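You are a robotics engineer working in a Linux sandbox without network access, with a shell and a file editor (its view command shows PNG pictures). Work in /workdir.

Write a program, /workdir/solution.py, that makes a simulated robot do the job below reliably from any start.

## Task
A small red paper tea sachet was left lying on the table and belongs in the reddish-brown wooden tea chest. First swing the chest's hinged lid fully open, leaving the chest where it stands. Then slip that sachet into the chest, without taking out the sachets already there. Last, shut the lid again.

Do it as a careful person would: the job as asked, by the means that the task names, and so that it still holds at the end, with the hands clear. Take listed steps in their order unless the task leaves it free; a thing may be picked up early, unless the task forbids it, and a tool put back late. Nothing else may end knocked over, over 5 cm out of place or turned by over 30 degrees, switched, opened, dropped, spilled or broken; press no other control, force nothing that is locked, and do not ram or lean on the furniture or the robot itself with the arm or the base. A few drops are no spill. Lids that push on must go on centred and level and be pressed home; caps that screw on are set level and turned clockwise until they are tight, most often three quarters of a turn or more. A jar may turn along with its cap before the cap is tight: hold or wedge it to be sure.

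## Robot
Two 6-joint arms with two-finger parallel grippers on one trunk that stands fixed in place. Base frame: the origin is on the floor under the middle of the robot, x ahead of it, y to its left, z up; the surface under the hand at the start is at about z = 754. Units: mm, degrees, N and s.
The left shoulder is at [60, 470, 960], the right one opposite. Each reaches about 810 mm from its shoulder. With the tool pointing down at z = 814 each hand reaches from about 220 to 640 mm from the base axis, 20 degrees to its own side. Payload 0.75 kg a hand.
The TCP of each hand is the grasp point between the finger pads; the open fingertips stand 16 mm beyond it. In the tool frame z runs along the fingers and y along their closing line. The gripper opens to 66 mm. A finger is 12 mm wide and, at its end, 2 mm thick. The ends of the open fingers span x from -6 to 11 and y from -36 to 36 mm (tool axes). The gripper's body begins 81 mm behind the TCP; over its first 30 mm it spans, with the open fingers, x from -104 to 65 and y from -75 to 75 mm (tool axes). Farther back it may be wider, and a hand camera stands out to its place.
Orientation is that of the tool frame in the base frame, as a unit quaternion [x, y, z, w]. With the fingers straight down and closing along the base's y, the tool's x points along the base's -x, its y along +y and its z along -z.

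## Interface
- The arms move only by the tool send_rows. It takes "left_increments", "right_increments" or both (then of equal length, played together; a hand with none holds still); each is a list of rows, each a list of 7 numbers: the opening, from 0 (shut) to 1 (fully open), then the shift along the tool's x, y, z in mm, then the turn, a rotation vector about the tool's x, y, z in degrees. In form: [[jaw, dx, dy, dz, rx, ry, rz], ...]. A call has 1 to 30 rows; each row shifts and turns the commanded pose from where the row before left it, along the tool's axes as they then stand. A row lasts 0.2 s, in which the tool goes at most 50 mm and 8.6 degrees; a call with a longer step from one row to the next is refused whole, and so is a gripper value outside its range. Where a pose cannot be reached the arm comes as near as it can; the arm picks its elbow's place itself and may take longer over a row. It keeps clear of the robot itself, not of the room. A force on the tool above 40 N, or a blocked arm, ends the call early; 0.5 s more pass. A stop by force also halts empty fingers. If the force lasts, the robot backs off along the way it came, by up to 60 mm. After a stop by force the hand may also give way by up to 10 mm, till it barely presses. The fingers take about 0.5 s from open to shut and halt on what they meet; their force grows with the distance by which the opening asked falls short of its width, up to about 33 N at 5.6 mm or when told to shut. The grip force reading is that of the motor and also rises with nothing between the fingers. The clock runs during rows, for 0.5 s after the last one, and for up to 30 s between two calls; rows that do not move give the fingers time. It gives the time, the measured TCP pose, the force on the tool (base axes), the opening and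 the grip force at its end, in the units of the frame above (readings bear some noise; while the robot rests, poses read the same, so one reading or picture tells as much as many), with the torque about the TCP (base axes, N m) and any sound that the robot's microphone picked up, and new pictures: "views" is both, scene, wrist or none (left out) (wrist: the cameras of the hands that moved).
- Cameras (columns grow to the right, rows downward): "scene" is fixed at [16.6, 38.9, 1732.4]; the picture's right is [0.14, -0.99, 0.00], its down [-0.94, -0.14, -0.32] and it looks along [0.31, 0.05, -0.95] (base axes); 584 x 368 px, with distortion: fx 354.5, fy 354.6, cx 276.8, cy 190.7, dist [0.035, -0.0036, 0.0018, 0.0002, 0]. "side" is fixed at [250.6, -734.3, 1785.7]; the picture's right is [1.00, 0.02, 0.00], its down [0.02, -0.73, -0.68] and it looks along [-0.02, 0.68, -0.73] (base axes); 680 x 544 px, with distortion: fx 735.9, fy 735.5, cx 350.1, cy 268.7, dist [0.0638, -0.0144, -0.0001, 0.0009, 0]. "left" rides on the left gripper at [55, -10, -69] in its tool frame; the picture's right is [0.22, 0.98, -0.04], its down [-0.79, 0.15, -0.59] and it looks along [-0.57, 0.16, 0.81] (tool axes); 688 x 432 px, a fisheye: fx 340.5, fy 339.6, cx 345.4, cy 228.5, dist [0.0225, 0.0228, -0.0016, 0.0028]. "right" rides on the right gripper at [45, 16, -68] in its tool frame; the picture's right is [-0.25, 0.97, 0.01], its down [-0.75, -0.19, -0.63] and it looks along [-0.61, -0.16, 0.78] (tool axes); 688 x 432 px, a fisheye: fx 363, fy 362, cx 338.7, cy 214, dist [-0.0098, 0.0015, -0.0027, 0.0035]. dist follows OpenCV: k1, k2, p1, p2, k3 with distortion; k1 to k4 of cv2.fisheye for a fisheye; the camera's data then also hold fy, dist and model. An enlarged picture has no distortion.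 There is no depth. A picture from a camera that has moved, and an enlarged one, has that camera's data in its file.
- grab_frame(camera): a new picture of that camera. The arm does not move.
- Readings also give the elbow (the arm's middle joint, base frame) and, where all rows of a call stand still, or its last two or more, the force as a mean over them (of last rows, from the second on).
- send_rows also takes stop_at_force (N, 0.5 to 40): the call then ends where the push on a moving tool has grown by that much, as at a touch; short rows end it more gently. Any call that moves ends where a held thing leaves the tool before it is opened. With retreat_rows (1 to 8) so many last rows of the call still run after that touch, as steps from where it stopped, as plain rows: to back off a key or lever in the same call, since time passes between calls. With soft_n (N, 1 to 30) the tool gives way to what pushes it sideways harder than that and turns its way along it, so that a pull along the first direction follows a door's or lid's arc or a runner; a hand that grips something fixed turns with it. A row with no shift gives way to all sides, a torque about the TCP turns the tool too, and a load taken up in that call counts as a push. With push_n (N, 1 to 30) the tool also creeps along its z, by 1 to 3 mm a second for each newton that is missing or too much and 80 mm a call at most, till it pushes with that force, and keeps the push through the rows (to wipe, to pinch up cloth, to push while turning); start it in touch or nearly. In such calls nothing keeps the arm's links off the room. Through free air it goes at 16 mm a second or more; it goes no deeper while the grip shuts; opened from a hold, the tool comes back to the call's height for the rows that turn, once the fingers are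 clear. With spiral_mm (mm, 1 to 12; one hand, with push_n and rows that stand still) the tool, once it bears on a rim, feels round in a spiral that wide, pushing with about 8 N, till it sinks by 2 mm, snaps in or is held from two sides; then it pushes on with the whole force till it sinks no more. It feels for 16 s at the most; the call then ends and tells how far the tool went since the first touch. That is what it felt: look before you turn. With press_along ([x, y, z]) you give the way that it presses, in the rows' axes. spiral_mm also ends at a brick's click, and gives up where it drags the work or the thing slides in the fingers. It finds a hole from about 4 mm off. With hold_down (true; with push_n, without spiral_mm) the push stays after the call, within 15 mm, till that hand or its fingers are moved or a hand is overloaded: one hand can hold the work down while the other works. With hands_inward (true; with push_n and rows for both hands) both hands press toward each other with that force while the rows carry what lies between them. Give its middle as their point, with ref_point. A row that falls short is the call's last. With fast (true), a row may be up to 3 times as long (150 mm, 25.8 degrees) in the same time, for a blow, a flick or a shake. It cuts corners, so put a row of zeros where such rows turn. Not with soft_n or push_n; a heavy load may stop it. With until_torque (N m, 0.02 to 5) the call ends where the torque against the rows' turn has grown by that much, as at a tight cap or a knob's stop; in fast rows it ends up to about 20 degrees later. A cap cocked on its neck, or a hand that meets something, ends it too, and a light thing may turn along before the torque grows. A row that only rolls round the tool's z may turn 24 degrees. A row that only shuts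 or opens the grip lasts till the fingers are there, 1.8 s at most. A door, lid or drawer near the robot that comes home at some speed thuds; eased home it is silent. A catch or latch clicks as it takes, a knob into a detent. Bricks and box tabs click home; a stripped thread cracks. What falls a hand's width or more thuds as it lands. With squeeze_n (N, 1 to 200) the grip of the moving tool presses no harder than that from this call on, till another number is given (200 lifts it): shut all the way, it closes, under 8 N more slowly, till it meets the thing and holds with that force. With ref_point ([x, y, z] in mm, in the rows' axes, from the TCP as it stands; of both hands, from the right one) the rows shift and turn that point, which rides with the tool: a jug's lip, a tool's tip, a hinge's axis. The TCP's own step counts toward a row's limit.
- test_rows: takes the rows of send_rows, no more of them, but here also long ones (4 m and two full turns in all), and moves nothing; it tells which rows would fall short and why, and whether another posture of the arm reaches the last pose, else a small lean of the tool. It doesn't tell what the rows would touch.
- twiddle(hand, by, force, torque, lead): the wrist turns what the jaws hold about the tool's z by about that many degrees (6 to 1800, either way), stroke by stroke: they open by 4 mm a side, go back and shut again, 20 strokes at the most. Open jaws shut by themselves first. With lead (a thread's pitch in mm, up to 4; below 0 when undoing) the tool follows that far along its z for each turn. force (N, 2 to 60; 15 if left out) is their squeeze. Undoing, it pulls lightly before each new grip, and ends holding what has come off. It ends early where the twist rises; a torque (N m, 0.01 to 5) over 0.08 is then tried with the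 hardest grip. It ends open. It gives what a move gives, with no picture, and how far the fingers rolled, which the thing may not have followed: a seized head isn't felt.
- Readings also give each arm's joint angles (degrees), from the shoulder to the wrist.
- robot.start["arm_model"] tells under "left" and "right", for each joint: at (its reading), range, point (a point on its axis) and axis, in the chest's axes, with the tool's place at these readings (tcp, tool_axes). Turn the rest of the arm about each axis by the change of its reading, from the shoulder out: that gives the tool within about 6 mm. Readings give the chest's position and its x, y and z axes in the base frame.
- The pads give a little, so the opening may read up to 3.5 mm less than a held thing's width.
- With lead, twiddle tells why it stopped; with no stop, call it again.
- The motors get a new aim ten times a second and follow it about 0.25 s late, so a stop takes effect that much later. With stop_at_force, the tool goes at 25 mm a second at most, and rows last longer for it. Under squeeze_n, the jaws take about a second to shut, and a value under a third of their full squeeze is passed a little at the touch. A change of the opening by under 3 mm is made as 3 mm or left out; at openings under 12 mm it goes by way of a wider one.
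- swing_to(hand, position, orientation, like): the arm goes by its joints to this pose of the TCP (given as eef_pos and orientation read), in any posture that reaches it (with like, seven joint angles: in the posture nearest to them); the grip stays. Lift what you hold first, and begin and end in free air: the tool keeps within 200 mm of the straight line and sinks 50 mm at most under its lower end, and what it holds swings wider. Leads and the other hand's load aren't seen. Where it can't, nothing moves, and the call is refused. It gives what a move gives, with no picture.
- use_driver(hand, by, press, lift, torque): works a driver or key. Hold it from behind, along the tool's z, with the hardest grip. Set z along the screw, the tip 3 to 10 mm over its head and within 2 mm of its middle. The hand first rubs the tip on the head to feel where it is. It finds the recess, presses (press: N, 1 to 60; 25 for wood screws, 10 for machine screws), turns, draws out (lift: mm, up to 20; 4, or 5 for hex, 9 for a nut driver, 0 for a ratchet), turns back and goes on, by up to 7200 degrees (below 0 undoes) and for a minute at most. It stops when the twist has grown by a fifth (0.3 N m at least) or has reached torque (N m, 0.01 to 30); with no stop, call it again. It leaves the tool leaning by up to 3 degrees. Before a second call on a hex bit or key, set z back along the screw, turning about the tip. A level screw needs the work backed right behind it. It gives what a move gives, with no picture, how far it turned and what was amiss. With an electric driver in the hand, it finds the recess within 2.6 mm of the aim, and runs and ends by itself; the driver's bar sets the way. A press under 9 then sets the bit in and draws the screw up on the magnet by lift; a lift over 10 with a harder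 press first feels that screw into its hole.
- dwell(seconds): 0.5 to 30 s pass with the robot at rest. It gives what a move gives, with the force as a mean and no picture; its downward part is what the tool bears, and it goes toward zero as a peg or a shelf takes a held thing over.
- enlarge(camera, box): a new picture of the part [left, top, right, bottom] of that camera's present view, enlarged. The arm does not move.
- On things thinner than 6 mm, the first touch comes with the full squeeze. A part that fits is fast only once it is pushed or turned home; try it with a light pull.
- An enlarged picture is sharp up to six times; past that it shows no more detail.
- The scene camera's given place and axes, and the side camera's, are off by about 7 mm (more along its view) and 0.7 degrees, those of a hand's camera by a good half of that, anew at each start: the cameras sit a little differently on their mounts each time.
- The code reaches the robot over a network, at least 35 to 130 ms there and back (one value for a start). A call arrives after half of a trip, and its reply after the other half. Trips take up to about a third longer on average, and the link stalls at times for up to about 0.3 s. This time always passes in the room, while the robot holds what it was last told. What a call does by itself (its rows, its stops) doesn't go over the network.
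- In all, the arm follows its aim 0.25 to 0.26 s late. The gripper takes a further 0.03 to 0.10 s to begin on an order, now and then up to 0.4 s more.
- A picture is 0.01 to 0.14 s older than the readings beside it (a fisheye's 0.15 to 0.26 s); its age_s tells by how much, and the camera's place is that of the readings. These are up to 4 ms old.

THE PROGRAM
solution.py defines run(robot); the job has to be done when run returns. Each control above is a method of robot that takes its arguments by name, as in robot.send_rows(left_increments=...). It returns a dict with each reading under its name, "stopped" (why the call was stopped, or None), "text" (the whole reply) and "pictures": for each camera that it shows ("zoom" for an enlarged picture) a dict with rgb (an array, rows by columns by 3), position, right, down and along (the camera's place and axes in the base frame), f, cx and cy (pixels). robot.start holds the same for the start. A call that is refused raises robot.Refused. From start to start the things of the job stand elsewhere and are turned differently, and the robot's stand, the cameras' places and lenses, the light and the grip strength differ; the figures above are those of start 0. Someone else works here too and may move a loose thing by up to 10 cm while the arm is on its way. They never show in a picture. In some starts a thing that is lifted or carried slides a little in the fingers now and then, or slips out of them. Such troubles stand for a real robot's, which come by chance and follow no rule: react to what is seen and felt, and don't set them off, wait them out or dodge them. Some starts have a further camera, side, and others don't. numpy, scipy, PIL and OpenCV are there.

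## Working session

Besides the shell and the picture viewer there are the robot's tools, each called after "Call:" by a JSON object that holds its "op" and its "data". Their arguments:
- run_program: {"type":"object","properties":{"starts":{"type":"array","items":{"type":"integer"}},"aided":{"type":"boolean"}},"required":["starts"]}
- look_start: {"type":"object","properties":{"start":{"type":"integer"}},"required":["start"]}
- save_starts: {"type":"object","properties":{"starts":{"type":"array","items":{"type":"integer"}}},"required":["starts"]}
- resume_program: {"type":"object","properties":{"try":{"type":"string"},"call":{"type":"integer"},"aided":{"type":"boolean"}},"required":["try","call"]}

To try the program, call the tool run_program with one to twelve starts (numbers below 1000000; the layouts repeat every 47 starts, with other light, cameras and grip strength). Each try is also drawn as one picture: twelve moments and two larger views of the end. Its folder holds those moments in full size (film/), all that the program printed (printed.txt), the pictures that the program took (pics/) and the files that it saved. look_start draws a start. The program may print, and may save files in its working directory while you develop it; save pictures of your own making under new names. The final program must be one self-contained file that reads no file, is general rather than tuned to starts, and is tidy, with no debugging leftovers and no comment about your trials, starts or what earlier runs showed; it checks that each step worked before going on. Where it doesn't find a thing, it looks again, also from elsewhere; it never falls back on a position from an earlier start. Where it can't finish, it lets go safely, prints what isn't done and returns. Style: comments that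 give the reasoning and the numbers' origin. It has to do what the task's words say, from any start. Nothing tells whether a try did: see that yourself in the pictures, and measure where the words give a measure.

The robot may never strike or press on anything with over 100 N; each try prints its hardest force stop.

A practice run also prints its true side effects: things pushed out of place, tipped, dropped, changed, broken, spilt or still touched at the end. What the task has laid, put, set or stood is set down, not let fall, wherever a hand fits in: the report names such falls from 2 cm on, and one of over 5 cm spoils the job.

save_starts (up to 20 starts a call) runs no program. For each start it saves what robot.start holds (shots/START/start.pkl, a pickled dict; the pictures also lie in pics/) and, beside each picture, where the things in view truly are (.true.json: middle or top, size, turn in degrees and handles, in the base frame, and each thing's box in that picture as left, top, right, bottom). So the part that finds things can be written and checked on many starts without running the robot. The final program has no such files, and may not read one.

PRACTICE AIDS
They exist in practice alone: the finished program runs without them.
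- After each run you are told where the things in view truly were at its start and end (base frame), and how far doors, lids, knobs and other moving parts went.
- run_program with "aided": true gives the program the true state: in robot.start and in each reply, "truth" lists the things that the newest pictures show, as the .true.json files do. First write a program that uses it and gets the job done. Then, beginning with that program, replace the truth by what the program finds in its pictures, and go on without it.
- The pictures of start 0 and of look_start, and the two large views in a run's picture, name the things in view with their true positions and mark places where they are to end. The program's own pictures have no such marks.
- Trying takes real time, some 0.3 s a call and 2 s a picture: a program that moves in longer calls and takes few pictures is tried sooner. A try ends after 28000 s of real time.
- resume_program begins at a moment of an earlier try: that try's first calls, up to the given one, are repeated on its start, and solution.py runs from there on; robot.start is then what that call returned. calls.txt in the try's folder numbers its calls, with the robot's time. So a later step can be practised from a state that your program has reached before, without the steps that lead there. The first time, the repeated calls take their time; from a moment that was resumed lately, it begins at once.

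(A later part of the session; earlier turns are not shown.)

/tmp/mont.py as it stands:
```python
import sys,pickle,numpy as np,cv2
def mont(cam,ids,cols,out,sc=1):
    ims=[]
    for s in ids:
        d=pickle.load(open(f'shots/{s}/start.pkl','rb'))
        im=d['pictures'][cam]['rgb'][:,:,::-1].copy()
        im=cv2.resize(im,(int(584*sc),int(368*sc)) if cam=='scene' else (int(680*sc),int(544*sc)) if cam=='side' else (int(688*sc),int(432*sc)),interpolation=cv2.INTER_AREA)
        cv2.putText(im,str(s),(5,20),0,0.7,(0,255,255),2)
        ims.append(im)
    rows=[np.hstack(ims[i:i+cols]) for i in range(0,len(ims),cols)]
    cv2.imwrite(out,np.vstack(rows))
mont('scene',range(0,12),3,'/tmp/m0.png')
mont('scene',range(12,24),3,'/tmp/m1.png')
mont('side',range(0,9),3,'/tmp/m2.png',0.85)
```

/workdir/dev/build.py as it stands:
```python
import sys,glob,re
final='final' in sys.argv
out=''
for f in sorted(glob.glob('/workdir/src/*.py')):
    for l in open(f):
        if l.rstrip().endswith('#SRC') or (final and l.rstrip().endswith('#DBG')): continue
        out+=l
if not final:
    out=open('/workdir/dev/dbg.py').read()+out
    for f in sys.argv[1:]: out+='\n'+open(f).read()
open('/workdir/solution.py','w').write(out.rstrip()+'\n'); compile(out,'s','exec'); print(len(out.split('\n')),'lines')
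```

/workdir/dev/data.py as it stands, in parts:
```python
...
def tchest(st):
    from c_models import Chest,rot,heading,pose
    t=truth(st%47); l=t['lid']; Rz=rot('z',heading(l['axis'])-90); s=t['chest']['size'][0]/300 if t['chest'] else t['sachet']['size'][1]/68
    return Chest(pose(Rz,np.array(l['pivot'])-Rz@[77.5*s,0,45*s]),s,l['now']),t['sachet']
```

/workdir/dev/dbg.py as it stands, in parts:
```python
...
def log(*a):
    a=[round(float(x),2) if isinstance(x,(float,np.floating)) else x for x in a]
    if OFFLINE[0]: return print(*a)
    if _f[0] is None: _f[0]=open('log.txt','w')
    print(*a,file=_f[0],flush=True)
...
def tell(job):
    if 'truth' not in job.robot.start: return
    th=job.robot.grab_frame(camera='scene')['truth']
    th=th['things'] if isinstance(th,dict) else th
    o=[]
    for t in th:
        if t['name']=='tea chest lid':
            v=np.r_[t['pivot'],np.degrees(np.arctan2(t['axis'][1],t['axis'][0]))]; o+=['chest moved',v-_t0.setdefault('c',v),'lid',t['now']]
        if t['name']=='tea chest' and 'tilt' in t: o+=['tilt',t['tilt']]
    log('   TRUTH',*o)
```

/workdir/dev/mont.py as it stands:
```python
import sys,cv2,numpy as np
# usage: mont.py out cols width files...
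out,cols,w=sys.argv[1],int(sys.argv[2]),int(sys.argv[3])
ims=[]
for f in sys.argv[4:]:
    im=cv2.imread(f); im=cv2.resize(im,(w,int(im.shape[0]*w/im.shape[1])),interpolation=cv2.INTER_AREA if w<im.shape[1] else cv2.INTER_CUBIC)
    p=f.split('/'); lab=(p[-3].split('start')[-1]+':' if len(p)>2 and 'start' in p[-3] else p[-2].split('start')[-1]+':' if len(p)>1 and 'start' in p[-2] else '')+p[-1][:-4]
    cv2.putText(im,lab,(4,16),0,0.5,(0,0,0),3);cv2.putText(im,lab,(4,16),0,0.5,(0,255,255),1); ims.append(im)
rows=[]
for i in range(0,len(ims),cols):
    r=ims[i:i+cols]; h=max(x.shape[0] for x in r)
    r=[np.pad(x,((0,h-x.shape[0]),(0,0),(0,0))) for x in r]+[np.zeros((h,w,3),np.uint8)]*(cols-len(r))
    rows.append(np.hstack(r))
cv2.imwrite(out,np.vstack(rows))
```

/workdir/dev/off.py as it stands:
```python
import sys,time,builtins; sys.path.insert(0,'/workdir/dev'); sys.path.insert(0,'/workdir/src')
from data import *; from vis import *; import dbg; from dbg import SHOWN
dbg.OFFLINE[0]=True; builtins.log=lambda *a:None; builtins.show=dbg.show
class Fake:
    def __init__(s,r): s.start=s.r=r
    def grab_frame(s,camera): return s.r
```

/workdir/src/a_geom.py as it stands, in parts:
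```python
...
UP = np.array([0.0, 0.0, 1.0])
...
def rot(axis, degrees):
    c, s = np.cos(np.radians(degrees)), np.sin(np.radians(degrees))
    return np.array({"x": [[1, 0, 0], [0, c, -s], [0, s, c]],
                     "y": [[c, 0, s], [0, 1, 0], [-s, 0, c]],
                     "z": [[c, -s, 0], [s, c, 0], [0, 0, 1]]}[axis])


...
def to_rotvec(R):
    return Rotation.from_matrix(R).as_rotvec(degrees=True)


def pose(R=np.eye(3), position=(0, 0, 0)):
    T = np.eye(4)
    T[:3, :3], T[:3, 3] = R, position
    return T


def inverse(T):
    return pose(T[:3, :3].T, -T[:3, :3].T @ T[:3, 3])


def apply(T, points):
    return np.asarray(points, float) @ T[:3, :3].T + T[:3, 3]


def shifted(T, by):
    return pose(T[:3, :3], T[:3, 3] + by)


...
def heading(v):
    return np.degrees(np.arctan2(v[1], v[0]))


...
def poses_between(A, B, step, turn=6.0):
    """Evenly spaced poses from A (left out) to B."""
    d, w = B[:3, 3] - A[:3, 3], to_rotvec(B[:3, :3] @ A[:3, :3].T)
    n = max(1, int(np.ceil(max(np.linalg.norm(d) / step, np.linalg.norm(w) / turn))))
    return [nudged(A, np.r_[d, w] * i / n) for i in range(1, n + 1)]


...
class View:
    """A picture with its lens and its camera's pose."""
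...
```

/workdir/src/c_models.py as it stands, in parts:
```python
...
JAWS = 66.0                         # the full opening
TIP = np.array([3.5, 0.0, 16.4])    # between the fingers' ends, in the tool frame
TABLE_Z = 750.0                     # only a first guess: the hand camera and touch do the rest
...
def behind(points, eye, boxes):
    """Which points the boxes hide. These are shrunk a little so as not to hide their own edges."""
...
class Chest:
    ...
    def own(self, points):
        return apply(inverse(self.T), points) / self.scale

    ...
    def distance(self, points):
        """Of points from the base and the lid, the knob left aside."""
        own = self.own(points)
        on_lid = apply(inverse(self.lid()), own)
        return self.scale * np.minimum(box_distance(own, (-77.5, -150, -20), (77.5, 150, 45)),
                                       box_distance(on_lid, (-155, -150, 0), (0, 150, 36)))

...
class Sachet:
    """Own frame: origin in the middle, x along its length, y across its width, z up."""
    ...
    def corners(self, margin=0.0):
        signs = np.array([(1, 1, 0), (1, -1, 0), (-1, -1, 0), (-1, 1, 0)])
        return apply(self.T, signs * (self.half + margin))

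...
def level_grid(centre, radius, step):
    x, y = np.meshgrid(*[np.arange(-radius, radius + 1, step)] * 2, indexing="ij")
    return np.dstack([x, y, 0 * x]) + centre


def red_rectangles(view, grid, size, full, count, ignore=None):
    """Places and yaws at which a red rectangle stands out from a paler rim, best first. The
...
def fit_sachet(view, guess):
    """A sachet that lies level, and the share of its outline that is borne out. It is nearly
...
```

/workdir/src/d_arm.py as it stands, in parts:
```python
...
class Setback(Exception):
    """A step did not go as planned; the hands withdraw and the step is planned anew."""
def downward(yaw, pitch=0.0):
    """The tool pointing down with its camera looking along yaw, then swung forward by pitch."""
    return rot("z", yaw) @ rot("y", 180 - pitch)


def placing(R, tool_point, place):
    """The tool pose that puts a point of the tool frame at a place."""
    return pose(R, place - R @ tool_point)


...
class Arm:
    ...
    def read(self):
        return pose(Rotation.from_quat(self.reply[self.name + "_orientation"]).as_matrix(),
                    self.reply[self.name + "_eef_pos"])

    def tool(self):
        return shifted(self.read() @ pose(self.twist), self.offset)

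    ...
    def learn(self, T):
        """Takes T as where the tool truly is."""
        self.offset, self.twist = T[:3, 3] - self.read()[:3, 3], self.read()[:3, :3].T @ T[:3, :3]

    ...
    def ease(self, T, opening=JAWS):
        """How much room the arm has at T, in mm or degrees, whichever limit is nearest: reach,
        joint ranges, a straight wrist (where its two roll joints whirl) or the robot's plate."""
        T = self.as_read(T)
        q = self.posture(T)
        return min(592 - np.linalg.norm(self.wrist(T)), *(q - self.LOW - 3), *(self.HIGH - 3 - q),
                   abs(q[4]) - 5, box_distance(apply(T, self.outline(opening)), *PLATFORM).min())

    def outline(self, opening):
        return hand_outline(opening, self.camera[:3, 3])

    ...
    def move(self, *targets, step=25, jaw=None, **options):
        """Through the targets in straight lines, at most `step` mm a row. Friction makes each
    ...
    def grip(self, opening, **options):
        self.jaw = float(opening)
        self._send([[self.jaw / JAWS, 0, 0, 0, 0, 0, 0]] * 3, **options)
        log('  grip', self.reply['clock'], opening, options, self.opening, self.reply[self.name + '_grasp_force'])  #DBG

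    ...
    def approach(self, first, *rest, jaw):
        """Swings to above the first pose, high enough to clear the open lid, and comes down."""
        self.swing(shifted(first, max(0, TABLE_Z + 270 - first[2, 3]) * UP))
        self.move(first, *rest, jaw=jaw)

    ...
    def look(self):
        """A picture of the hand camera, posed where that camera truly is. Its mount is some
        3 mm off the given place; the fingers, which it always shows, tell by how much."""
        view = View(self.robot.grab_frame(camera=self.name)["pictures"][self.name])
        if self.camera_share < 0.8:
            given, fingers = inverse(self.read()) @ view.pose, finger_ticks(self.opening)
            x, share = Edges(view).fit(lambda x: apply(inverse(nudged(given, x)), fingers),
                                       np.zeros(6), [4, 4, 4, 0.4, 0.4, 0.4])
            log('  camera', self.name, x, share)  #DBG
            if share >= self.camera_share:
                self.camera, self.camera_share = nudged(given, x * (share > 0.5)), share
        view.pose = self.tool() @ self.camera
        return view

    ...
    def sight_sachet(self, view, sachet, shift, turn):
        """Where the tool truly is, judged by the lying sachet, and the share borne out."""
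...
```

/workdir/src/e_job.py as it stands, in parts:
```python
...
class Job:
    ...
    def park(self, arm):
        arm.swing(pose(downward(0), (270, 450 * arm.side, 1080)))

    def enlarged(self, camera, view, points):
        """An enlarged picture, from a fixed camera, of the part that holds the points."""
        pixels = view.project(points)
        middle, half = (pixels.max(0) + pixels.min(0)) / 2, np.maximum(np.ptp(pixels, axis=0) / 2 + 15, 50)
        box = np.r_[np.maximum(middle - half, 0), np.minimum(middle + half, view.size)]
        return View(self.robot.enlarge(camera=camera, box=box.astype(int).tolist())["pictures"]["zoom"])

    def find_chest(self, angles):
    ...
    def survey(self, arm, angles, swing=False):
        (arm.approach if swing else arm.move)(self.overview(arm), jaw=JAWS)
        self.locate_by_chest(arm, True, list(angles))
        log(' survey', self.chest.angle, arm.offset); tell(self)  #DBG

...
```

```bash
cd /workdir && cp src/e_job.py dev/e_job_v2.py && python3 - <<'E'
p='src/d_arm.py'; s=open(p).read()
s=s.replace('''        view = View(self.robot.grab_frame(camera=self.name)["pictures"][self.name])
''','''        was = self.read()  #DBG
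        self.reply = self.robot.dwell(seconds=0.5)      # pictures are up to 0.26 s old
        log('   settled', self.read()[:3, 3] - was[:3, 3])  #DBG
        view = View(self.robot.grab_frame(camera=self.name)["pictures"][self.name])
''')
open(p,'w').write(s)
p='dev/dbg.py'; s=open(p).read()
s=s.replace("""    log('   TRUTH',*o)""","""    sa=[t for t in th if t['name']=='tea sachet' and not 50<t['tilt']<66]
    for t in sa[:1]: o+=['sachet',t['centre'],t['yaw'],t['tilt'],t['size'][0]]
    log('   TRUTH',*o)""").replace("if t['name']=='tea chest' and 'tilt' in t","if t['name']=='tea chest' and t.get('tilt')")
open(p,'w').write(s)
E
cat > dev/x_pick.py <<'E'
def find_sachet(self):
    chest = self.chest
    for camera in self.fixed:
        view = View(self.robot.grab_frame(camera=camera)["pictures"][camera])
        grid = level_grid((450, 0, TABLE_Z + 2.5), 450, 3)
        hidden = behind(chest.own(grid.reshape(-1, 3)), chest.own(view.pose[:3, 3]), [((-80, -153, 0), (80, 153, 85))])
        for T in red_rectangles(view, grid, Sachet.SIZE[:2] * chest.scale, 0.8, 3, hidden.reshape(grid.shape[:2])):
            guess = Sachet(T, chest.scale)
            sachet, share = fit_sachet(self.enlarged(camera, view, guess.corners()), guess)
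            log('sachet', camera, sachet.centre, sachet.yaw, 'w', sachet.scale * 60, chest.scale * 60, share)
            if share > 0.78:
                return sachet
    raise Setback("no sachet")

def locate(arm, sachet, rough=False):
    T, share = arm.sight_sachet(arm.look(), sachet, *((14, 3) if rough else (5, 1.5)))
    log('  sight sachet', T[:3, 3] - arm.tool()[:3, 3], to_rotvec(arm.tool()[:3, :3].T @ T[:3, :3]), 'share', share)
    if share < 0.6: raise Setback("sachet moved")
    arm.learn(T)
    log(' tips', *[apply(inverse(sachet.T) @ T, TIP + (0, s * arm.opening / 2, 0)) + sachet.half[2] * UP for s in (-1, 1)])

def pick(self, squeeze):
    sachet = find_sachet(self)
    def way(flip, lean, side):
        def at(roll, push, slide=0):
            R = rot('x', -roll * side) @ downward(0, lean)
            return sachet.T @ pose(rot('z', flip)) @ placing(R, TIP + (0, side * JAWS / 2, 0), np.array([slide, side * (sachet.half[1] - push), -sachet.half[2]]))
        return at(10, -7), at(10, 3), at(0, 12), at(0, 12, 12)
    plans = [(min(min(arm.ease(T), self.chest.distance(apply(T, arm.outline(JAWS))).min()) for T in way(*c)), arm, c) for c in product((0, 180), (-20, -10, 0, 10, 20), (-1, 1)) for arm in self.arms]
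    room, arm, choice = max(plans, key=lambda p: min(p[0], 15) - abs(p[2][1]) / 5)
    log('plan', arm.name, room, choice)
    if room < 0: return
    A, B, C, D = way(*choice)
    arm.approach(shifted(A, 100 * UP), jaw=JAWS)
    locate(arm, sachet, True)
    arm.move(shifted(A, 25 * UP))
    locate(arm, sachet)
    arm.move(shifted(A, -3 * UP), step=6)
    locate(arm, sachet); tell(self)
    arm.move(*[shifted(T, -2 * UP) for T in [B] + poses_between(B, C, 2, 1.5)], step=3)
    arm.sight_sachet(arm.look(), sachet, 8, 1); tell(self)
    arm.move(shifted(D, -2 * UP), step=4)
    arm.grip(0, squeeze_n=squeeze)
    arm.move(shifted(arm.tool(), 40 * UP), step=10)
    held = Sachet(arm.tool() @ inverse(placing(D[:3, :3], TIP, sachet.centre - 2.5 * UP + D[:3, 3] - C[:3, 3])) @ sachet.T, sachet.scale)
    T, share = arm.sight_sachet(arm.look(), held, 5, 3)
    log(' HELD', (inverse(T) @ held.T)[:3, 3], to_rotvec(T[:3, :3].T @ arm.tool()[:3, :3]), share, arm.opening); tell(self)
    arm.move(D, step=8)
    arm.grip(JAWS)
    arm.move(shifted(arm.tool(), 150 * UP))
    self.park(arm)

def run(robot):
    job = Job(robot)
    for arm in job.arms:
        job.park(arm)
        arm.look()
    job.find_chest((0, 7, 14, 21))
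    job.survey(job.arms[0], range(0, 26, 5), True)
    job.arms[1].offset = job.arms[0].offset.copy()
    job.park(job.arms[0])
    for i in range(2):
        try:
            pick(job, 6); break
        except (Setback, robot.Refused) as e:
            log('STOP', e)
            for arm in job.arms:
                if arm.tool()[2, 3] < 950:
                    arm.move(shifted(arm.tool(), 100 * UP), jaw=JAWS); job.park(arm)
E
python3 dev/build.py dev/x_pick.py
```

```text
994 lines
```

Call:
{"op": "run_program", "data": {"starts": [1,4,5,12,27,18], "aided": true}}

```text
start 1: the program ran to its end; ended at 41 s after 41 calls; force stops 0; side effects: none; picture: runs/015_start1/film.png
truly, at the start (base frame, mm): tea chest lid middle [446.0, 225.0, 815.0], turned to -0.0 degrees (shut 0.0, open 92.0); tea sachet middle [282.0, 7.0, 748.0], turned -33.0 degrees; tea chest middle [446.0, 225.0, 767.0], turned -83.0 degrees; napkin middle [283.0, -293.0, 746.0], its own corners [[324.0, -195.0, 746.0], [323.0, -196.0, 747.0], [332.0, -384.0, 747.0], [334.0, -384.0, 746.0]], 52% lying open; bread plate middle [499.0, -249.0, 756.0], turned 139.0 degrees; fork middle [399.0, -302.0, 752.0], turned -79.0 degrees
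truly, at the end (base frame, mm): tea chest lid middle [446.0, 225.0, 815.0], turned to -0.0 degrees (shut 0.0, open 92.0); tea sachet middle [268.0, 13.0, 748.0], turned -30.0 degrees; napkin middle [283.0, -293.0, 746.0], its own corners [[324.0, -195.0, 746.0], [323.0, -196.0, 747.0], [332.0, -384.0, 747.0], [334.0, -384.0, 746.0]], 52% lying open; fork middle [399.0, -302.0, 752.0], turned -79.0 degrees; tea chest middle [446.0, 225.0, 767.0], turned -83.0 degrees; bread plate middle [499.0, -249.0, 756.0], turned 139.0 degrees
truly, parts that move: tea chest lid turns from 0 (shut) to 92 (open) degrees: -0 at the start, -0 to -0 on the way, -0 at the end

start 4: the program ran to its end; ended at 44 s after 41 calls; force stops 0; side effects: none; picture: runs/015_start4/film.png
truly, at the start (base frame, mm): tea chest lid middle [482.0, 236.0, 837.0], turned to 14.9 degrees (shut 0.0, open 92.0); tea sachet middle [330.0, 90.0, 743.0], turned 70.0 degrees; fork middle [416.0, -282.0, 747.0], turned -38.0 degrees; tea sachet middle [391.0, 333.0, 779.0], turned -76.0 degrees; tea sachet middle [410.0, 257.0, 779.0], turned -76.0 degrees; napkin middle [277.0, -254.0, 741.0], its own corners [[323.0, -157.0, 741.0], [322.0, -158.0, 742.0], [321.0, -347.0, 742.0], [323.0, -347.0, 741.0]], 52% lying open; tea sachet middle [429.0, 184.0, 779.0], turned -76.0 degrees; teaspoon middle [655.0, -286.0, 744.0], turned -108.0 degrees; tea chest middle [472.0, 234.0, 764.0], turned -76.0 degrees; bread plate middle [567.0, -198.0, 751.0], turned 123.0 degrees
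truly, at the end (base frame, mm): tea chest lid middle [482.0, 236.0, 837.0], turned to 14.9 degrees (shut 0.0, open 92.0); tea sachet middle [331.0, 105.0, 743.0], turned 68.0 degrees; tea chest top [472.0, 234.0, 747.0], turned -76.0 degrees; tea sachet middle [391.0, 333.0, 779.0], turned -76.0 degrees; tea sachet middle [410.0, 257.0, 779.0], turned -76.0 degrees; tea sachet middle [417.0, 259.0, 779.0], turned -76.0 degrees; napkin middle [277.0, -254.0, 741.0], its own corners [[323.0, -157.0, 741.0], [322.0, -158.0, 742.0], [321.0, -347.0, 742.0], [323.0, -347.0, 741.0]], 52% lying open; fork middle [416.0, -282.0, 747.0], turned -38.0 degrees; tea sachet middle [429.0, 184.0, 779.0], turned -76.0 degrees; tea sachet middle [435.0, 185.0, 779.0], turned -76.0 degrees; tea sachet middle [441.0, 187.0, 779.0], turned -76.0 degrees; tea chest middle [472.0, 234.0, 764.0], turned -76.0 degrees
truly, parts that move: tea chest lid turns from 0 (shut) to 92 (open) degrees: 14.9 at the start, 14.9 to 14.9 on the way, 14.9 at the end

start 5: the program ran to its end; ended at 57 s after 52 calls; force stops 0; side effects: none; picture: runs/015_start5/film.png
truly, at the start (base frame, mm): tea chest lid middle [444.0, 101.0, 855.0], turned to 17.5 degrees (shut 0.0, open 92.0); tea sachet middle [268.0, -98.0, 757.0], turned 94.0 degrees; tea sachet middle [341.0, 188.0, 793.0], turned -70.0 degrees; tea sachet middle [367.0, 114.0, 793.0], turned -70.0 degrees; tea sachet middle [393.0, 42.0, 793.0], turned -70.0 degrees; tea chest middle [432.0, 97.0, 778.0], turned -70.0 degrees; napkin middle [331.0, -298.0, 755.0], its own corners [[374.0, -200.0, 755.0], [373.0, -201.0, 756.0], [378.0, -390.0, 755.0], [380.0, -390.0, 755.0]], 52% lying open; fork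 middle [447.0, -272.0, 760.0], turned -106.0 degrees
truly, at the end (base frame, mm): tea chest lid middle [444.0, 101.0, 855.0], turned to 17.5 degrees (shut 0.0, open 92.0); tea sachet middle [292.0, -55.0, 757.0], turned 98.0 degrees; tea chest top [432.0, 97.0, 760.0], turned -70.0 degrees; napkin middle [331.0, -298.0, 755.0], its own corners [[374.0, -200.0, 755.0], [373.0, -201.0, 756.0], [378.0, -390.0, 755.0], [380.0, -390.0, 755.0]], 52% lying open; fork middle [447.0, -272.0, 760.0], turned -106.0 degrees; tea sachet middle [346.0, 190.0, 793.0], turned -70.0 degrees; tea sachet middle [359.0, 193.0, 793.0], turned -70.0 degrees; tea sachet middle [353.0, 192.0, 793.0], turned -70.0 degrees; tea sachet middle [341.0, 188.0, 793.0], turned -70.0 degrees
truly, parts that move: tea chest lid turns from 0 (shut) to 92 (open) degrees: 17.5 at the start, 17.5 to 17.5 on the way, 17.5 at the end

start 12: the program ran to its end; ended at 45 s after 41 calls; force stops 0; side effects: none; picture: runs/015_start12/film.png
truly, at the start (base frame, mm): tea chest lid middle [597.0, 40.0, 858.0], turned to 17.1 degrees (shut 0.0, open 92.0); tea sachet middle [414.0, -132.0, 760.0], turned -23.0 degrees; tea sachet middle [545.0, 164.0, 796.0], turned -97.0 degrees; tea sachet middle [535.0, 87.0, 796.0], turned -97.0 degrees; tea sachet middle [525.0, 11.0, 796.0], turned -97.0 degrees; napkin middle [373.0, -384.0, 758.0], its own corners [[421.0, -289.0, 758.0], [420.0, -290.0, 759.0], [414.0, -478.0, 758.0], [417.0, -478.0, 758.0]], 52% lying open; tea chest middle [585.0, 42.0, 781.0], turned -97.0 degrees; fork middle [496.0, -385.0, 763.0], turned -103.0 degrees
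truly, at the end (base frame, mm): tea chest lid middle [597.0, 40.0, 858.0], turned to 17.0 degrees (shut 0.0, open 92.0); tea sachet middle [440.0, -130.0, 760.0], turned -16.0 degrees; tea chest top [586.0, 42.0, 763.0], turned -97.0 degrees; napkin middle [373.0, -384.0, 758.0], its own corners [[421.0, -289.0, 758.0], [420.0, -290.0, 759.0], [414.0, -478.0, 758.0], [417.0, -478.0, 758.0]], 52% lying open; fork middle [496.0, -385.0, 763.0], turned -103.0 degrees
truly, parts that move: tea chest lid turns from 0 (shut) to 92 (open) degrees: 17.1 at the start, 17 to 17.1 on the way, 17 at the end

start 27: the program ran to its end; ended at 57 s after 52 calls; force stops 0; side effects: none; picture: runs/015_start27/film.png
truly, at the start (base frame, mm): tea chest lid middle [363.0, 119.0, 827.0], turned to 9.1 degrees (shut 0.0, open 92.0); tea sachet middle [344.0, -167.0, 747.0], turned -29.0 degrees; tea sachet middle [339.0, 58.0, 780.0], turned -54.0 degrees; tea sachet middle [256.0, 174.0, 780.0], turned -54.0 degrees; tea sachet middle [298.0, 115.0, 780.0], turned -54.0 degrees; tea chest middle [359.0, 116.0, 766.0], turned -54.0 degrees; napkin middle [515.0, -262.0, 745.0], its own corners [[493.0, -158.0, 745.0], [493.0, -159.0, 746.0], [606.0, -309.0, 746.0], [608.0, -308.0, 745.0]], 52% lying open
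truly, at the end (base frame, mm): tea chest lid middle [363.0, 119.0, 827.0], turned to 9.1 degrees (shut 0.0, open 92.0); tea sachet middle [347.0, -79.0, 747.0], turned -30.0 degrees; tea chest top [359.0, 116.0, 750.0], turned -54.0 degrees; tea sachet middle [256.0, 174.0, 780.0], turned -54.0 degrees; napkin middle [515.0, -262.0, 745.0], its own corners [[493.0, -158.0, 745.0], [493.0, -159.0, 746.0], [606.0, -309.0, 746.0], [608.0, -308.0, 745.0]], 52% lying open; tea sachet middle [298.0, 115.0, 780.0], turned -54.0 degrees
truly, parts that move: tea chest lid turns from 0 (shut) to 92 (open) degrees: 9.1 at the start, 9.1 to 9.1 on the way, 9.1 at the end

start 18: the program ran to its end; ended at 42 s after 41 calls; force stops 0; side effects: none; picture: runs/015_start18/film.png
truly, at the start (base frame, mm): tea chest lid middle [462.0, 86.0, 847.0], turned to 9.7 degrees (shut 0.0, open 92.0); tea sachet middle [300.0, 11.0, 759.0], turned 145.0 degrees; tea sachet middle [407.0, 40.0, 795.0], turned -82.0 degrees; tea sachet middle [386.0, 192.0, 795.0], turned -82.0 degrees; tea sachet middle [392.0, 193.0, 795.0], turned -82.0 degrees; tea sachet middle [398.0, 193.0, 795.0], turned -82.0 degrees; tea sachet middle [405.0, 193.0, 795.0], turned -82.0 degrees; tea sachet middle [411.0, 196.0, 795.0], turned -82.0 degrees; tea sachet middle [397.0, 115.0, 795.0], turned -82.0 degrees; tea chest middle [456.0, 85.0, 781.0], turned -82.0 degrees; napkin middle [198.0, -346.0, 757.0], its own corners [[255.0, -257.0, 757.0], [255.0, -258.0, 758.0], [230.0, -445.0, 758.0], [232.0, -444.0, 757.0]], 52% lying open; fork middle [311.0, -362.0, 763.0], turned -105.0 degrees
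truly, at the end (base frame, mm): tea chest lid middle [462.0, 86.0, 847.0], turned to 9.7 degrees (shut 0.0, open 92.0); tea sachet middle [312.0, 4.0, 759.0], turned 146.0 degrees; fork middle [311.0, -362.0, 763.0], turned -105.0 degrees; napkin middle [198.0, -346.0, 757.0], its own corners [[255.0, -257.0, 757.0], [255.0, -258.0, 758.0], [230.0, -445.0, 758.0], [232.0, -444.0, 757.0]], 52% lying open; tea sachet middle [386.0, 192.0, 795.0], turned -82.0 degrees; tea sachet middle [392.0, 193.0, 795.0], turned -82.0 degrees; tea sachet middle [398.0, 193.0, 795.0], turned -82.0 degrees; tea sachet middle [405.0, 193.0, 795.0], turned -82.0 degrees; tea sachet middle [411.0, 196.0, 795.0], turned -82.0 degrees; bread plate middle [497.0, -334.0, 767.0], turned 145.0 degrees
truly, parts that move: tea chest lid turns from 0 (shut) to 92 (open) degrees: 9.7 at the start, 9.7 to 9.7 on the way, 9.7 at the end
```

```bash
cd /workdir && dev/lg 15 'TRUTH|plan|STOP|^ [a-zH]|sachet |grip' | sed 's/ T \[0. 0. 0. 0.\] lid [0-9.]*//' ; grep -E "move|settled" runs/015_start4/log.txt | sed 's/  */ /g' | cut -c1-130
```

```text
== start1
 survey -0.26 [-16.8 1.5 1.4]-0.0 sachet [282.0, 7.0, 748.0] -33.0 0 58.0
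sachet scene [268.1 3.9 752.5] 57.55 w 57.58 57.67 0.9
plan right 15.33 (0, 0, -1)
 sight sachet [ 4. -8.6 3.9] [ 0.9 1.6 -3.2] share 0.91
 tips [ -5.7 -44. 100. ] [ -9.1 21.2 110.2]
 sight sachet [ 0.2 0.5 -0.7] [-0.2 -0.1 -0.1] share 0.9
 tips [ -2.7 -36.2 21.3] [-2.7 28.7 33.2]
 sight sachet [-0.1 -0.1 0. ] [-0.3 0.1 -0.1] share 0.89
 tips [ -1.1 -35.2 -0.4] [-0.1 29.7 11.4]-0.0 sachet [282.0, 7.0, 748.0] -33.0 0 58.0 T [0. 0. 0. 0.] lid -0.0 sachet [278.0, 10.0, 748.0] -33.0 0 58.0
 grip 31.9 0 {'squeeze_n': 6} 57.3 4.4
 HELD [17.1 -1.3 13.7] [-1.8 -1.9 -4.8] 0.83 57.0-0.0 sachet [270.0, 17.0, 788.0] -30.0 0 58.0
 grip 37.4 66.0 {} 65.7 0.1
== start12
 survey 17.32 [-21.7 -7.4 0.1] sachet [414.0, -132.0, 760.0] -23.0 0 65.0
sachet scene [ 389.6 -142.9 752.5] 66.33 w 65.63 66.06 0.92
plan right 16.15 (0, 10, 1)
 sight sachet [ 0.1 -6.3 -5. ] [ 1.6 2.2 -0.2] share 0.94
 tips [ -7.4 -27.5 106.1] [-7.5 37. 92.9]
 sight sachet [-1.2 1.4 -1.9] [-0.4 0.1 -0.4] share 0.93
 tips [ -0.1 -23.8 33. ] [-0.6 41.2 21.9]
 sight sachet [-0.4 0.6 0.1] [-0. 0.1 -0.1] share 0.92
 tips [ -0.9 -26. 13.8] [-1.6 38.9 2.1] sachet [414.0, -132.0, 760.0] -23.0 0 65.0 T [0. 0. 0. 0.] lid 17.1 sachet [428.0, -133.0, 759.0] -24.0 0 65.0
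 grip 34.1 0 {'squeeze_n': 6} 61.1 4.7
 HELD [ 11.4 -10.3 16.6] [ 1.1 -0.7 1. ] 0.37 30.6 sachet [436.0, -126.0, 760.0] -24.0 0 65.0
 grip 41.2 66.0 {} 65.8 0.1
== start18
 survey 10.6 [19. 4.6 0.2] sachet [300.0, 11.0, 759.0] 145.0 0 64.0
sachet scene [320.1 11.7 752.5] 55.24 w 63.43 65.4 0.8
plan right 13.78 (0, 20, 1)
 sight sachet [ 2.6 -7.4 -7.1] [-0. 0.1 -3.8] share 0.95
 tips [ -4.2 -33.1 100.3] [-8.5 31.4 87. ]
 sight sachet [0.4 0.9 0.2] [ 0. 0.4 -0.2] share 0.91
 tips [ 0.7 -27.7 33.9] [ 0.2 37.2 22.2]
 sight sachet [-0.1 -0.1 0.3] [0.1 0.1 0.1] share 0.89
 tips [ 0.3 -26.2 14. ] [-0.6 37. 2. ] sachet [300.0, 11.0, 759.0] 145.0 0 64.0 T [0. 0. 0. 0.] lid 9.7 sachet [308.0, 6.0, 759.0] 146.0 0 64.0
 grip 32.3 0 {'squeeze_n': 6} 62.1 5.3
 HELD [13. -1.1 13.9] [-0.8 -1.7 -0.5] 0.88 61.9 sachet [312.0, 5.0, 798.0] 146.0 0 64.0
 grip 38.4 66.0 {} 65.8 0.0
== start27
 survey 8.73 [ 1.9 -0.1 -0.8] sachet [344.0, -167.0, 747.0] -29.0 0 59.0
sachet scene [ 346. -163. 752.5] 61.0 w 58.33 58.08 0.92
plan right 25.49 (0, 0, -1)
 sight sachet [-3.1 7.1 7.5] [-1.3 -4.4 5.3] share 0.94
 tips [ 1.2 -27.2 106.2] [ 7.1 37.2 119.4]
 sight sachet [-2.5 -1. 0.6] [-0.2 0.1 -0.1] share 0.0
STOP sachet moved
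sachet scene [331.8 -66.9 752.5] 61.46 w 58.52 58.08 0.93
plan right 14.24 (0, 10, 1)
 sight sachet [-3.8 -1.1 -2.1] [-0.7 1.2 0.5] share 0.96
 tips [ -4.8 -26.4 109.2] [-4.5 38.7 98.5]
 sight sachet [ 0.6 -1.3 1.3] [-0.7 -0.7 0.5] share 0.9
 tips [ -3.1 -30.8 39.1] [-2.9 34.3 28.1]
 sight sachet [-0. 0.6 0.5] [ 0.1 0.5 -0. ] share 0.86
 tips [ 0.6 -28.5 12.8] [ 0. 36.4 1.3] sachet [329.0, -71.0, 747.0] -28.0 0 59.0 T [0. 0. 0. 0.] lid 9.1 sachet [339.0, -75.0, 747.0] -28.0 0 59.0
 grip 46.3 0 {'squeeze_n': 6} 58.1 3.9
 HELD [15.7 0. 15.2] [-1.3 -1.9 2.3] 0.9 56.8 sachet [345.0, -77.0, 787.0] -30.0 0 59.0
 grip 52.8 66.0 {} 65.7 0.0
== start4
 survey 14.69 [ -0.4 -14.8 3. ] sachet [330.0, 90.0, 743.0] 70.0 0 64.0
sachet scene [330.8 69.9 752.5] -19.61 w 62.58 62.98 0.94
plan left 21.15 (180, 0, 1)
 sight sachet [ 1.8 -0.3 5.6] [-1.4 -4.9 0.8] share 0.92
 tips [ 1.4 28.3 115.6] [ 0.7 -37. 105.4]
 sight sachet [1.1 1.2 0.6] [-0.6 -1.1 -0.7] share 0.84
 tips [ 0.2 28.4 36.6] [ 0.9 -36.7 25.7]
 sight sachet [-0.2 -0.4 0.6] [-0.2 -0.3 -0.7] share 0.76
 tips [ 0.8 26.5 12. ] [ 0.9 -37.4 0.7] sachet [330.0, 90.0, 743.0] 70.0 0 64.0 T [0. 0. 0. 0.] lid 14.9 sachet [334.0, 98.0, 743.0] 70.0 0 64.0
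 grip 33.4 0 {'squeeze_n': 6} 61.4 5.0
 HELD [10.6 0.8 16.2] [-1.4 -4.6 1.3] 0.75 61.4 sachet [332.0, 102.0, 783.0] 68.0 0 64.0
 grip 39.6 66.0 {} 65.3 0.0
== start5
 survey 17.47 [ -5.2 -13.2 -3.8] sachet [268.0, -98.0, 757.0] 94.0 0 65.0
sachet scene [ 267. -104.7 752.5] 3.62 w 64.21 64.63 0.93
plan right 19.08 (0, 0, -1)
 sight sachet [3.6 2.7 0.1] [ 0.6 -0.1 -2. ] share 0.92
 tips [ 3.1 -38.8 97.4] [ 0.8 26.3 107.9]
 sight sachet [-0.6 2.1 2.4] [-0.2 -0.3 0.1] share 0.03
STOP sachet moved
sachet scene [292.4 -46.4 752.5] 6.4 w 64.33 64.63 0.93
plan right 17.52 (180, 0, -1)
 sight sachet [ 7.1 -1.3 2.1] [-0.5 -2.7 -0.4] share 0.91
 tips [ 3.9 37.2 98.6] [ 4.1 -27.7 111. ]
 sight sachet [-1.5 0.5 0.2] [-0.1 -0.3 0.1] share 0.83
 tips [-3. 39.9 22.3] [ -3. -25.1 34.2]
 sight sachet [-0.8 0.4 -0.1] [-0.5 0.1 -0.2] share 0.78
 tips [-2.2 39. 0.2] [ -1.5 -24.3 12.3] sachet [293.0, -39.0, 757.0] 97.0 0 65.0 T [0. 0. 0. 0.] lid 17.5 sachet [294.0, -49.0, 757.0] 96.0 0 65.0
 grip 46.6 0 {'squeeze_n': 6} 61.9 6.4
 HELD [13.2 -1.1 16.3] [-1. -3.4 -1.5] 0.78 61.9 sachet [291.0, -48.0, 799.0] 97.0 0 65.0
 grip 52.7 66.0 {} 65.1 0.1
 settled [-0.2 0.7 -0.7]
 settled [-1.4 -0.3 0. ]
 move l 9.4 [325.6 175.2 945.1] err [0.5 1. 0.8] [0. 0. 0.3] F [2.3, -1.7, 7.3] op 66.0 q [ 57. 7. 106. -22. 62. 81.]
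 settled [ 0.1 -0.3 -0.5]
 TRUTH chest moved [0. 0. 0. 0.] lid 14.9 sachet [330.0, 90.0, 743.0] 70.0 0 64.0
 move l 19.0 [324.6 63. 871.8] err [1.2 0.9 0.3] [ 0.3 0.1 -0.1] F [2.1, -4.5, 6.1] op 66.0 q [ 59. 35. 76. -8. 78. -143.]
 settled [-0.2 0.2 -0.9]
 move l 21.8 [324.6 63. 796.8] err [-0. 0.4 0.4] [ 0.3 -0.1 -0. ] F [2.6, -4.5, 4.7] op 66.0 q [ 61. 41. 83. -13. 63. -136.]
 settled [ 0.2 -0.2 -0.5]
 move l 24.7 [324.6 63. 768.8] err [1.1 0.4 3. ] [ 0.2 -0. 0.5] F [4.4, -8.2, 14.9] op 64.9 q [ 61. 44. 83. -14. 59. -135.]
 settled [0. 0. 0.]
 TRUTH chest moved [0. 0. 0. 0.] lid 14.9 sachet [330.0, 90.0, 743.0] 70.0 0 64.0
 move l 29.0 [332.1 84. 764.3] err [-1. -3.1 2. ] [-0.4 0.4 0.3] F [8.0, -17.1, -5.7] op 66.0 q [ 56. 38. 94. -7. 45. -144.]
 settled [ 0. 0.1 -0.1]
 TRUTH chest moved [0. 0. 0. 0.] lid 14.9 sachet [334.0, 98.0, 743.0] 70.0 0 64.0
 move l 31.9 [320.8 88.1 764.3] err [ 3.3 -1.3 2.7] [-0.1 0.8 0. ] F [11.7, -15.0, -7.3] op 66.0 q [ 57. 37. 97. -8. 44. -142.]
 move l 34.9 [323.1 87.3 806.6] err [-0.3 -0.5 -0.5] [ 0.2 -0.3 0.1] F [-2.0, 3.1, -9.2] op 61.4 q [ 57. 32. 97. -7. 49. -143.]
 settled [ 0. -0.1 1.2]
 TRUTH chest moved [0. 0. 0. 0.] lid 14.9 sachet [332.0, 102.0, 783.0] 68.0 0 64.0
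 move l 38.2 [320.8 88.1 766.3] err [0.6 0.3 0.7] [0. 0.1 0.1] F [2.8, -3.0, 5.8] op 61.4 q [ 57. 37. 97. -7. 44. -143.]
 move l 41.5 [321.5 88.8 916.7] err [-1.1 0.4 -1.1] [-0.1 0. 0.4] F [-1.1, 0.5, -9.3] op 66.0 q [ 57. 21. 91. -6. 66. -146.]
```

```bash
cd /workdir && python3 dev/mont.py /tmp/m.png 3 460 runs/015_start12/fit0[456]*.jpg runs/015_start4/fit0[456]*.jpg; grep -E "move|grip" runs/015_start12/log.txt | tail -9| sed 's/  */ /g' | cut -c1-130
```

```text
 move r 25.9 [ 401.1 -147.3 764.5] err [ 0.9 6.2 10.1] [ 0.4 -1. -0.5] F [-15.6, -8.4, 14.0] op 65.4 q [ 40. 36. 93. 10. 40. -33.]
 TRUTH chest moved [0. 0. 0. 0.] lid 17.1 sachet [428.0, -133.0, 759.0] -24.0 0 65.0
 move r 28.2 [ 405.9 -136.3 764.5] err [ 4.9 1.6 10. ] [ 0.5 -0.8 -0.2] F [-15.4, -14.8, 14.7] op 65.6 q [ 40. 38. 89. 10. 41. -32
 grip 34.1 0 {'squeeze_n': 6} 61.1 4.7
 move r 35.7 [ 412.5 -133.8 814.4] err [-0.4 -1. 0.1] [ 0.1 0.4 -0.4] F [6.4, 4.6, -6.5] op 47.8 q [ 40. 34. 88. 8. 47. -30.]
 TRUTH chest moved [0. 0. 0. 0.] lid 17.1 sachet [436.0, -126.0, 760.0] -24.0 0 65.0
 move r 38.8 [ 405.9 -136.3 766.5] err [1. 2.2 8. ] [ 0.2 -0.7 -0.3] F [1.7, -0.3, 15.5] op 0.0 q [ 41. 38. 90. 10. 41. -32.]
 grip 41.2 66.0 {} 65.8 0.1
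 move r 43.2 [ 406.9 -133. 925.8] err [ 0.1 -0.2 -1.3] [ 0.4 0.4 -0.3] F [-2.3, -1.2, -9.1] op 65.8 q [ 41. 25. 81. 6. 63. -28.]
```

View /tmp/m.png

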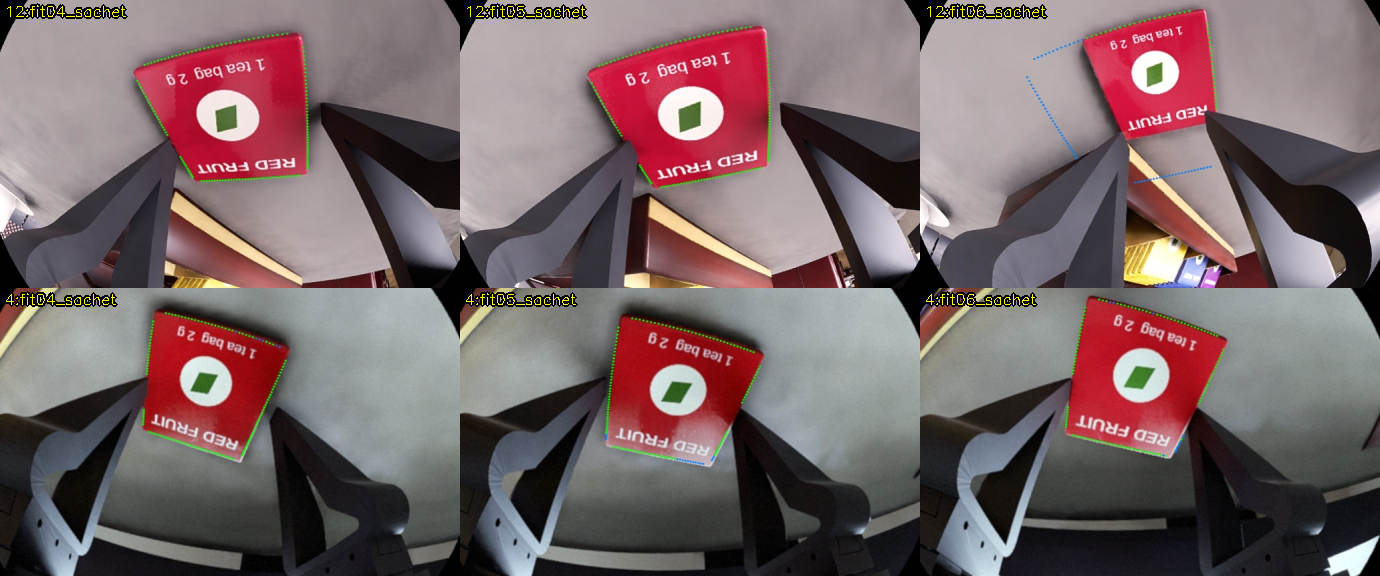

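```bash
cd /workdir && python3 - <<'E'
s=open('dev/x_pick.py').read()
s=s[:s.index('def pick')]+'''
def trial(self, arm, sachet, flip, side, press, push, n):
    def at(roll, push, slide=0):
        R = rot('x', -roll * side) @ downward(0, 0)
        return sachet.T @ pose(rot('z', flip)) @ placing(R, TIP + (0, side * JAWS / 2, 0), np.array([slide, side * (sachet.half[1] - push), -sachet.half[2]]))
    A = at(10, -6)
    arm.move(shifted(A, 15 * UP), jaw=JAWS)
    locate(arm, sachet)
    arm.move(shifted(A, -4 * UP), step=6)
    dz = (arm.tool()[2, 3] - A[2, 3] - press) * UP
    arm.move(*[shifted(T, dz) for T in [at(9, 2)] + [at(9 - 9 * k / n, 2 + push * k / n) for k in range(1, n + 1)]], step=3)
    z1 = arm.tool()[2, 3] - at(0, 0)[2, 3] - dz[2] - press; op = arm.opening
    arm.move(shifted(at(0, 2 + push, 12), dz + (press - 1.5) * UP), step=4)
    z2 = arm.tool()[2, 3] - at(0, 0)[2, 3] - dz[2] - press
    log('RES', side, press, push, n, 'z', z1, z2, op)
    arm.move(shifted(arm.tool(), 30 * UP))
    view = arm.look(); tool = arm.tool()
    guess = Sachet(sachet.T @ pose(rot('z', flip)) @ pose(position=(0, -side * push, 0)) @ pose(rot('z', -flip)), sachet.scale)
    T, share = arm.sight_sachet(view, guess, 6, 3)
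    if share < 0.6: raise Setback('lost')
    N = tool @ inverse(T) @ guess.T
    return Sachet(pose(rot('z', heading(N[:3, 0])), np.r_[N[:2, 3], sachet.centre[2]]), sachet.scale)

def run(robot):
    job = Job(robot)
    for arm in job.arms:
        job.park(arm)
        arm.look()
    job.find_chest((0, 7, 14, 21))
    job.survey(job.arms[0], range(0, 26, 5), True)
    arm = job.arms[1]
    arm.offset = job.arms[0].offset.copy()
    job.park(job.arms[0])
    todo = [(side, press, push, n) for press, push, n in [(1, 9, 7), (-1, 9, 7), (1, 18, 7), (-1, 18, 7), (0, 14, 14), (0, 14, 4)] for side in (-1, 1)]
    for i in range(3):
        try:
            sachet = find_sachet(job)
            flip = 0
            arm.approach(placing(downward(sachet.yaw), TIP, sachet.centre + 100 * UP), jaw=JAWS)
            locate(arm, sachet, True)
            while todo:
                sachet = trial(job, arm, sachet, flip, *todo[0]); todo.pop(0)
            break
        except (Setback, robot.Refused) as e:
            log('STOP', e)
            arm.move(shifted(arm.tool(), 100 * UP), jaw=JAWS); job.park(arm)
'''
open('dev/x_roll.py','w').write(s)
E
python3 dev/build.py dev/x_roll.py; cd dev; python3 -c "
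from off import *
print(sorted([(round(tchest(s)[0].scale*60,1),s) for s in range(47)])[-9:])"
```

```text
992 lines
[(63.0, 35), (63.0, 43), (63.4, 33), (64.0, 4), (64.0, 11), (64.0, 18), (64.8, 5), (64.8, 12), (64.8, 40)]
```

Call:
{"op": "run_program", "data": {"starts": [5,12,40], "aided": true}}

```text
start 5: the program ran to its end; ended at 154 s after 128 calls; force stops 0; side effects: none; picture: runs/016_start5/film.png
truly, at the start (base frame, mm): tea chest lid middle [444.0, 101.0, 855.0], turned to 17.5 degrees (shut 0.0, open 92.0); tea sachet middle [268.0, -98.0, 757.0], turned 94.0 degrees; tea sachet middle [341.0, 188.0, 793.0], turned -70.0 degrees; tea sachet middle [367.0, 114.0, 793.0], turned -70.0 degrees; tea sachet middle [393.0, 42.0, 793.0], turned -70.0 degrees; tea chest middle [432.0, 97.0, 778.0], turned -70.0 degrees; napkin middle [331.0, -298.0, 755.0], its own corners [[374.0, -200.0, 755.0], [373.0, -201.0, 756.0], [378.0, -390.0, 755.0], [380.0, -390.0, 755.0]], 52% lying open; fork middle [447.0, -272.0, 760.0], turned -106.0 degrees
truly, at the end (base frame, mm): tea chest lid middle [444.0, 101.0, 855.0], turned to 17.5 degrees (shut 0.0, open 92.0); tea sachet middle [270.0, -91.0, 757.0], turned 102.0 degrees; tea chest top [432.0, 97.0, 760.0], turned -70.0 degrees; tea sachet middle [393.0, 42.0, 793.0], turned -70.0 degrees; tea sachet middle [400.0, 43.0, 793.0], turned -70.0 degrees; tea sachet middle [406.0, 46.0, 793.0], turned -70.0 degrees; tea sachet middle [412.0, 47.0, 793.0], turned -70.0 degrees; tea sachet middle [424.0, 51.0, 793.0], turned -70.0 degrees; tea sachet middle [367.0, 114.0, 793.0], turned -70.0 degrees; napkin middle [331.0, -298.0, 755.0], its own corners [[374.0, -200.0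, 755.0], [373.0, -201.0, 756.0], [378.0, -390.0, 755.0], [380.0, -390.0, 755.0]], 52% lying open; tea sachet middle [391.0, 122.0, 793.0], turned -70.0 degrees; tea chest middle [432.0, 97.0, 778.0], turned -70.0 degrees; fork middle [447.0, -272.0, 760.0], turned -106.0 degrees; tea sachet middle [341.0, 188.0, 793.0], turned -70.0 degrees; tea sachet middle [346.0, 190.0, 793.0], turned -70.0 degrees; tea sachet middle [353.0, 192.0, 793.0], turned -70.0 degrees
truly, parts that move: tea chest lid turns from 0 (shut) to 92 (open) degrees: 17.5 at the start, 17.5 to 17.5 on the way, 17.5 at the end

start 12: the program ran to its end; ended at 149 s after 139 calls; force stops 0; side effects: none; picture: runs/016_start12/film.png
truly, at the start (base frame, mm): tea chest lid middle [597.0, 40.0, 858.0], turned to 17.1 degrees (shut 0.0, open 92.0); tea sachet middle [414.0, -132.0, 760.0], turned -23.0 degrees; tea sachet middle [545.0, 164.0, 796.0], turned -97.0 degrees; tea sachet middle [535.0, 87.0, 796.0], turned -97.0 degrees; tea sachet middle [525.0, 11.0, 796.0], turned -97.0 degrees; napkin middle [373.0, -384.0, 758.0], its own corners [[421.0, -289.0, 758.0], [420.0, -290.0, 759.0], [414.0, -478.0, 758.0], [417.0, -478.0, 758.0]], 52% lying open; tea chest middle [585.0, 42.0, 781.0], turned -97.0 degrees; fork middle [496.0, -385.0, 763.0], turned -103.0 degrees
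truly, at the end (base frame, mm): tea chest lid middle [601.0, 49.0, 857.0], turned to 16.7 degrees (shut 0.0, open 92.0); tea sachet middle [462.0, -224.0, 760.0], turned -25.0 degrees; tea chest top [590.0, 50.0, 763.0], turned -97.0 degrees; fork middle [496.0, -385.0, 763.0], turned -103.0 degrees; napkin middle [373.0, -384.0, 758.0], its own corners [[421.0, -289.0, 758.0], [420.0, -290.0, 759.0], [414.0, -478.0, 758.0], [417.0, -478.0, 758.0]], 52% lying open; bread plate middle [659.0, -341.0, 768.0], turned 138.0 degrees; tea sachet middle [530.0, 19.0, 796.0], turned -97.0 degrees; tea sachet middle [537.0, 17.0, 796.0], turned -97.0 degrees; tea sachet middle [543.0, 17.0, 796.0], turned -97.0 degrees; tea sachet middle [549.0, 16.0, 796.0], turned -97.0 degrees; tea sachet middle [556.0, 16.0, 796.0], turned -97.0 degrees; tea sachet middle [562.0, 14.0, 796.0], turned -97.0 degrees; tea chest middle [590.0, 50.0, 781.0], turned -97.0 degrees; tea sachet middle [540.0, 95.0, 796.0], turned -97.0 degrees; tea sachet middle [546.0, 94.0, 796.0], turned -97.0 degrees; tea sachet middle [553.0, 95.0, 796.0], turned -97.0 degrees
truly, parts that move: tea chest lid turns from 0 (shut) to 92 (open) degrees: 17.1 at the start, 16.7 to 17.1 on the way, 16.7 at the end

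start 40: the program ran to its end; ended at 149 s after 128 calls; force stops 0; side effects: none; picture: runs/016_start40/film.png
truly, at the start (base frame, mm): tea chest lid middle [497.0, 114.0, 841.0], turned to 14.2 degrees (shut 0.0, open 92.0); tea sachet middle [334.0, -6.0, 747.0], turned -65.0 degrees; tea sachet middle [420.0, 223.0, 783.0], turned -84.0 degrees; tea sachet middle [427.0, 225.0, 783.0], turned -84.0 degrees; tea sachet middle [433.0, 224.0, 783.0], turned -84.0 degrees; tea sachet middle [439.0, 224.0, 783.0], turned -84.0 degrees; tea sachet middle [446.0, 227.0, 783.0], turned -84.0 degrees; tea sachet middle [452.0, 226.0, 783.0], turned -84.0 degrees; tea sachet middle [437.0, 69.0, 783.0], turned -84.0 degrees; tea sachet middle [429.0, 145.0, 783.0], turned -84.0 degrees; tea chest middle [487.0, 113.0, 769.0], turned -84.0 degrees; napkin middle [273.0, -301.0, 745.0], its own corners [[321.0, -207.0, 745.0], [321.0, -208.0, 746.0], [313.0, -396.0, 746.0], [316.0, -396.0, 745.0]], 52% lying open; fork middle [370.0, -299.0, 751.0], turned -93.0 degrees
truly, at the end (base frame, mm): tea chest lid middle [491.0, 114.0, 832.0], turned to 7.3 degrees (shut 0.0, open 92.0); tea sachet middle [345.0, -2.0, 747.0], turned -53.0 degrees; tea sachet middle [437.0, 69.0, 783.0], turned -84.0 degrees; tea sachet middle [443.0, 69.0, 783.0], turned -84.0 degrees; tea sachet middle [449.0, 70.0, 783.0], turned -84.0 degrees; tea sachet middle [456.0, 70.0, 783.0], turned -84.0 degrees; tea sachet middle [468.0, 71.0, 783.0], turned -84.0 degrees; tea sachet middle [429.0, 145.0, 783.0], turned -84.0 degrees; tea sachet middle [435.0, 146.0, 783.0], turned -84.0 degrees; tea sachet middle [441.0, 148.0, 783.0], turned -84.0 degrees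; tea sachet middle [447.0, 149.0, 783.0], turned -84.0 degrees; tea chest middle [487.0, 113.0, 769.0], turned -84.0 degrees; tea sachet middle [420.0, 223.0, 783.0], turned -84.0 degrees; tea sachet middle [427.0, 225.0, 783.0], turned -84.0 degrees; tea sachet middle [433.0, 224.0, 783.0], turned -84.0 degrees; tea sachet middle [439.0, 224.0, 783.0], turned -84.0 degrees
truly, parts that move: tea chest lid turns from 0 (shut) to 92 (open) degrees: 14.2 at the start, 7.3 to 14.2 on the way, 7.3 at the end
```

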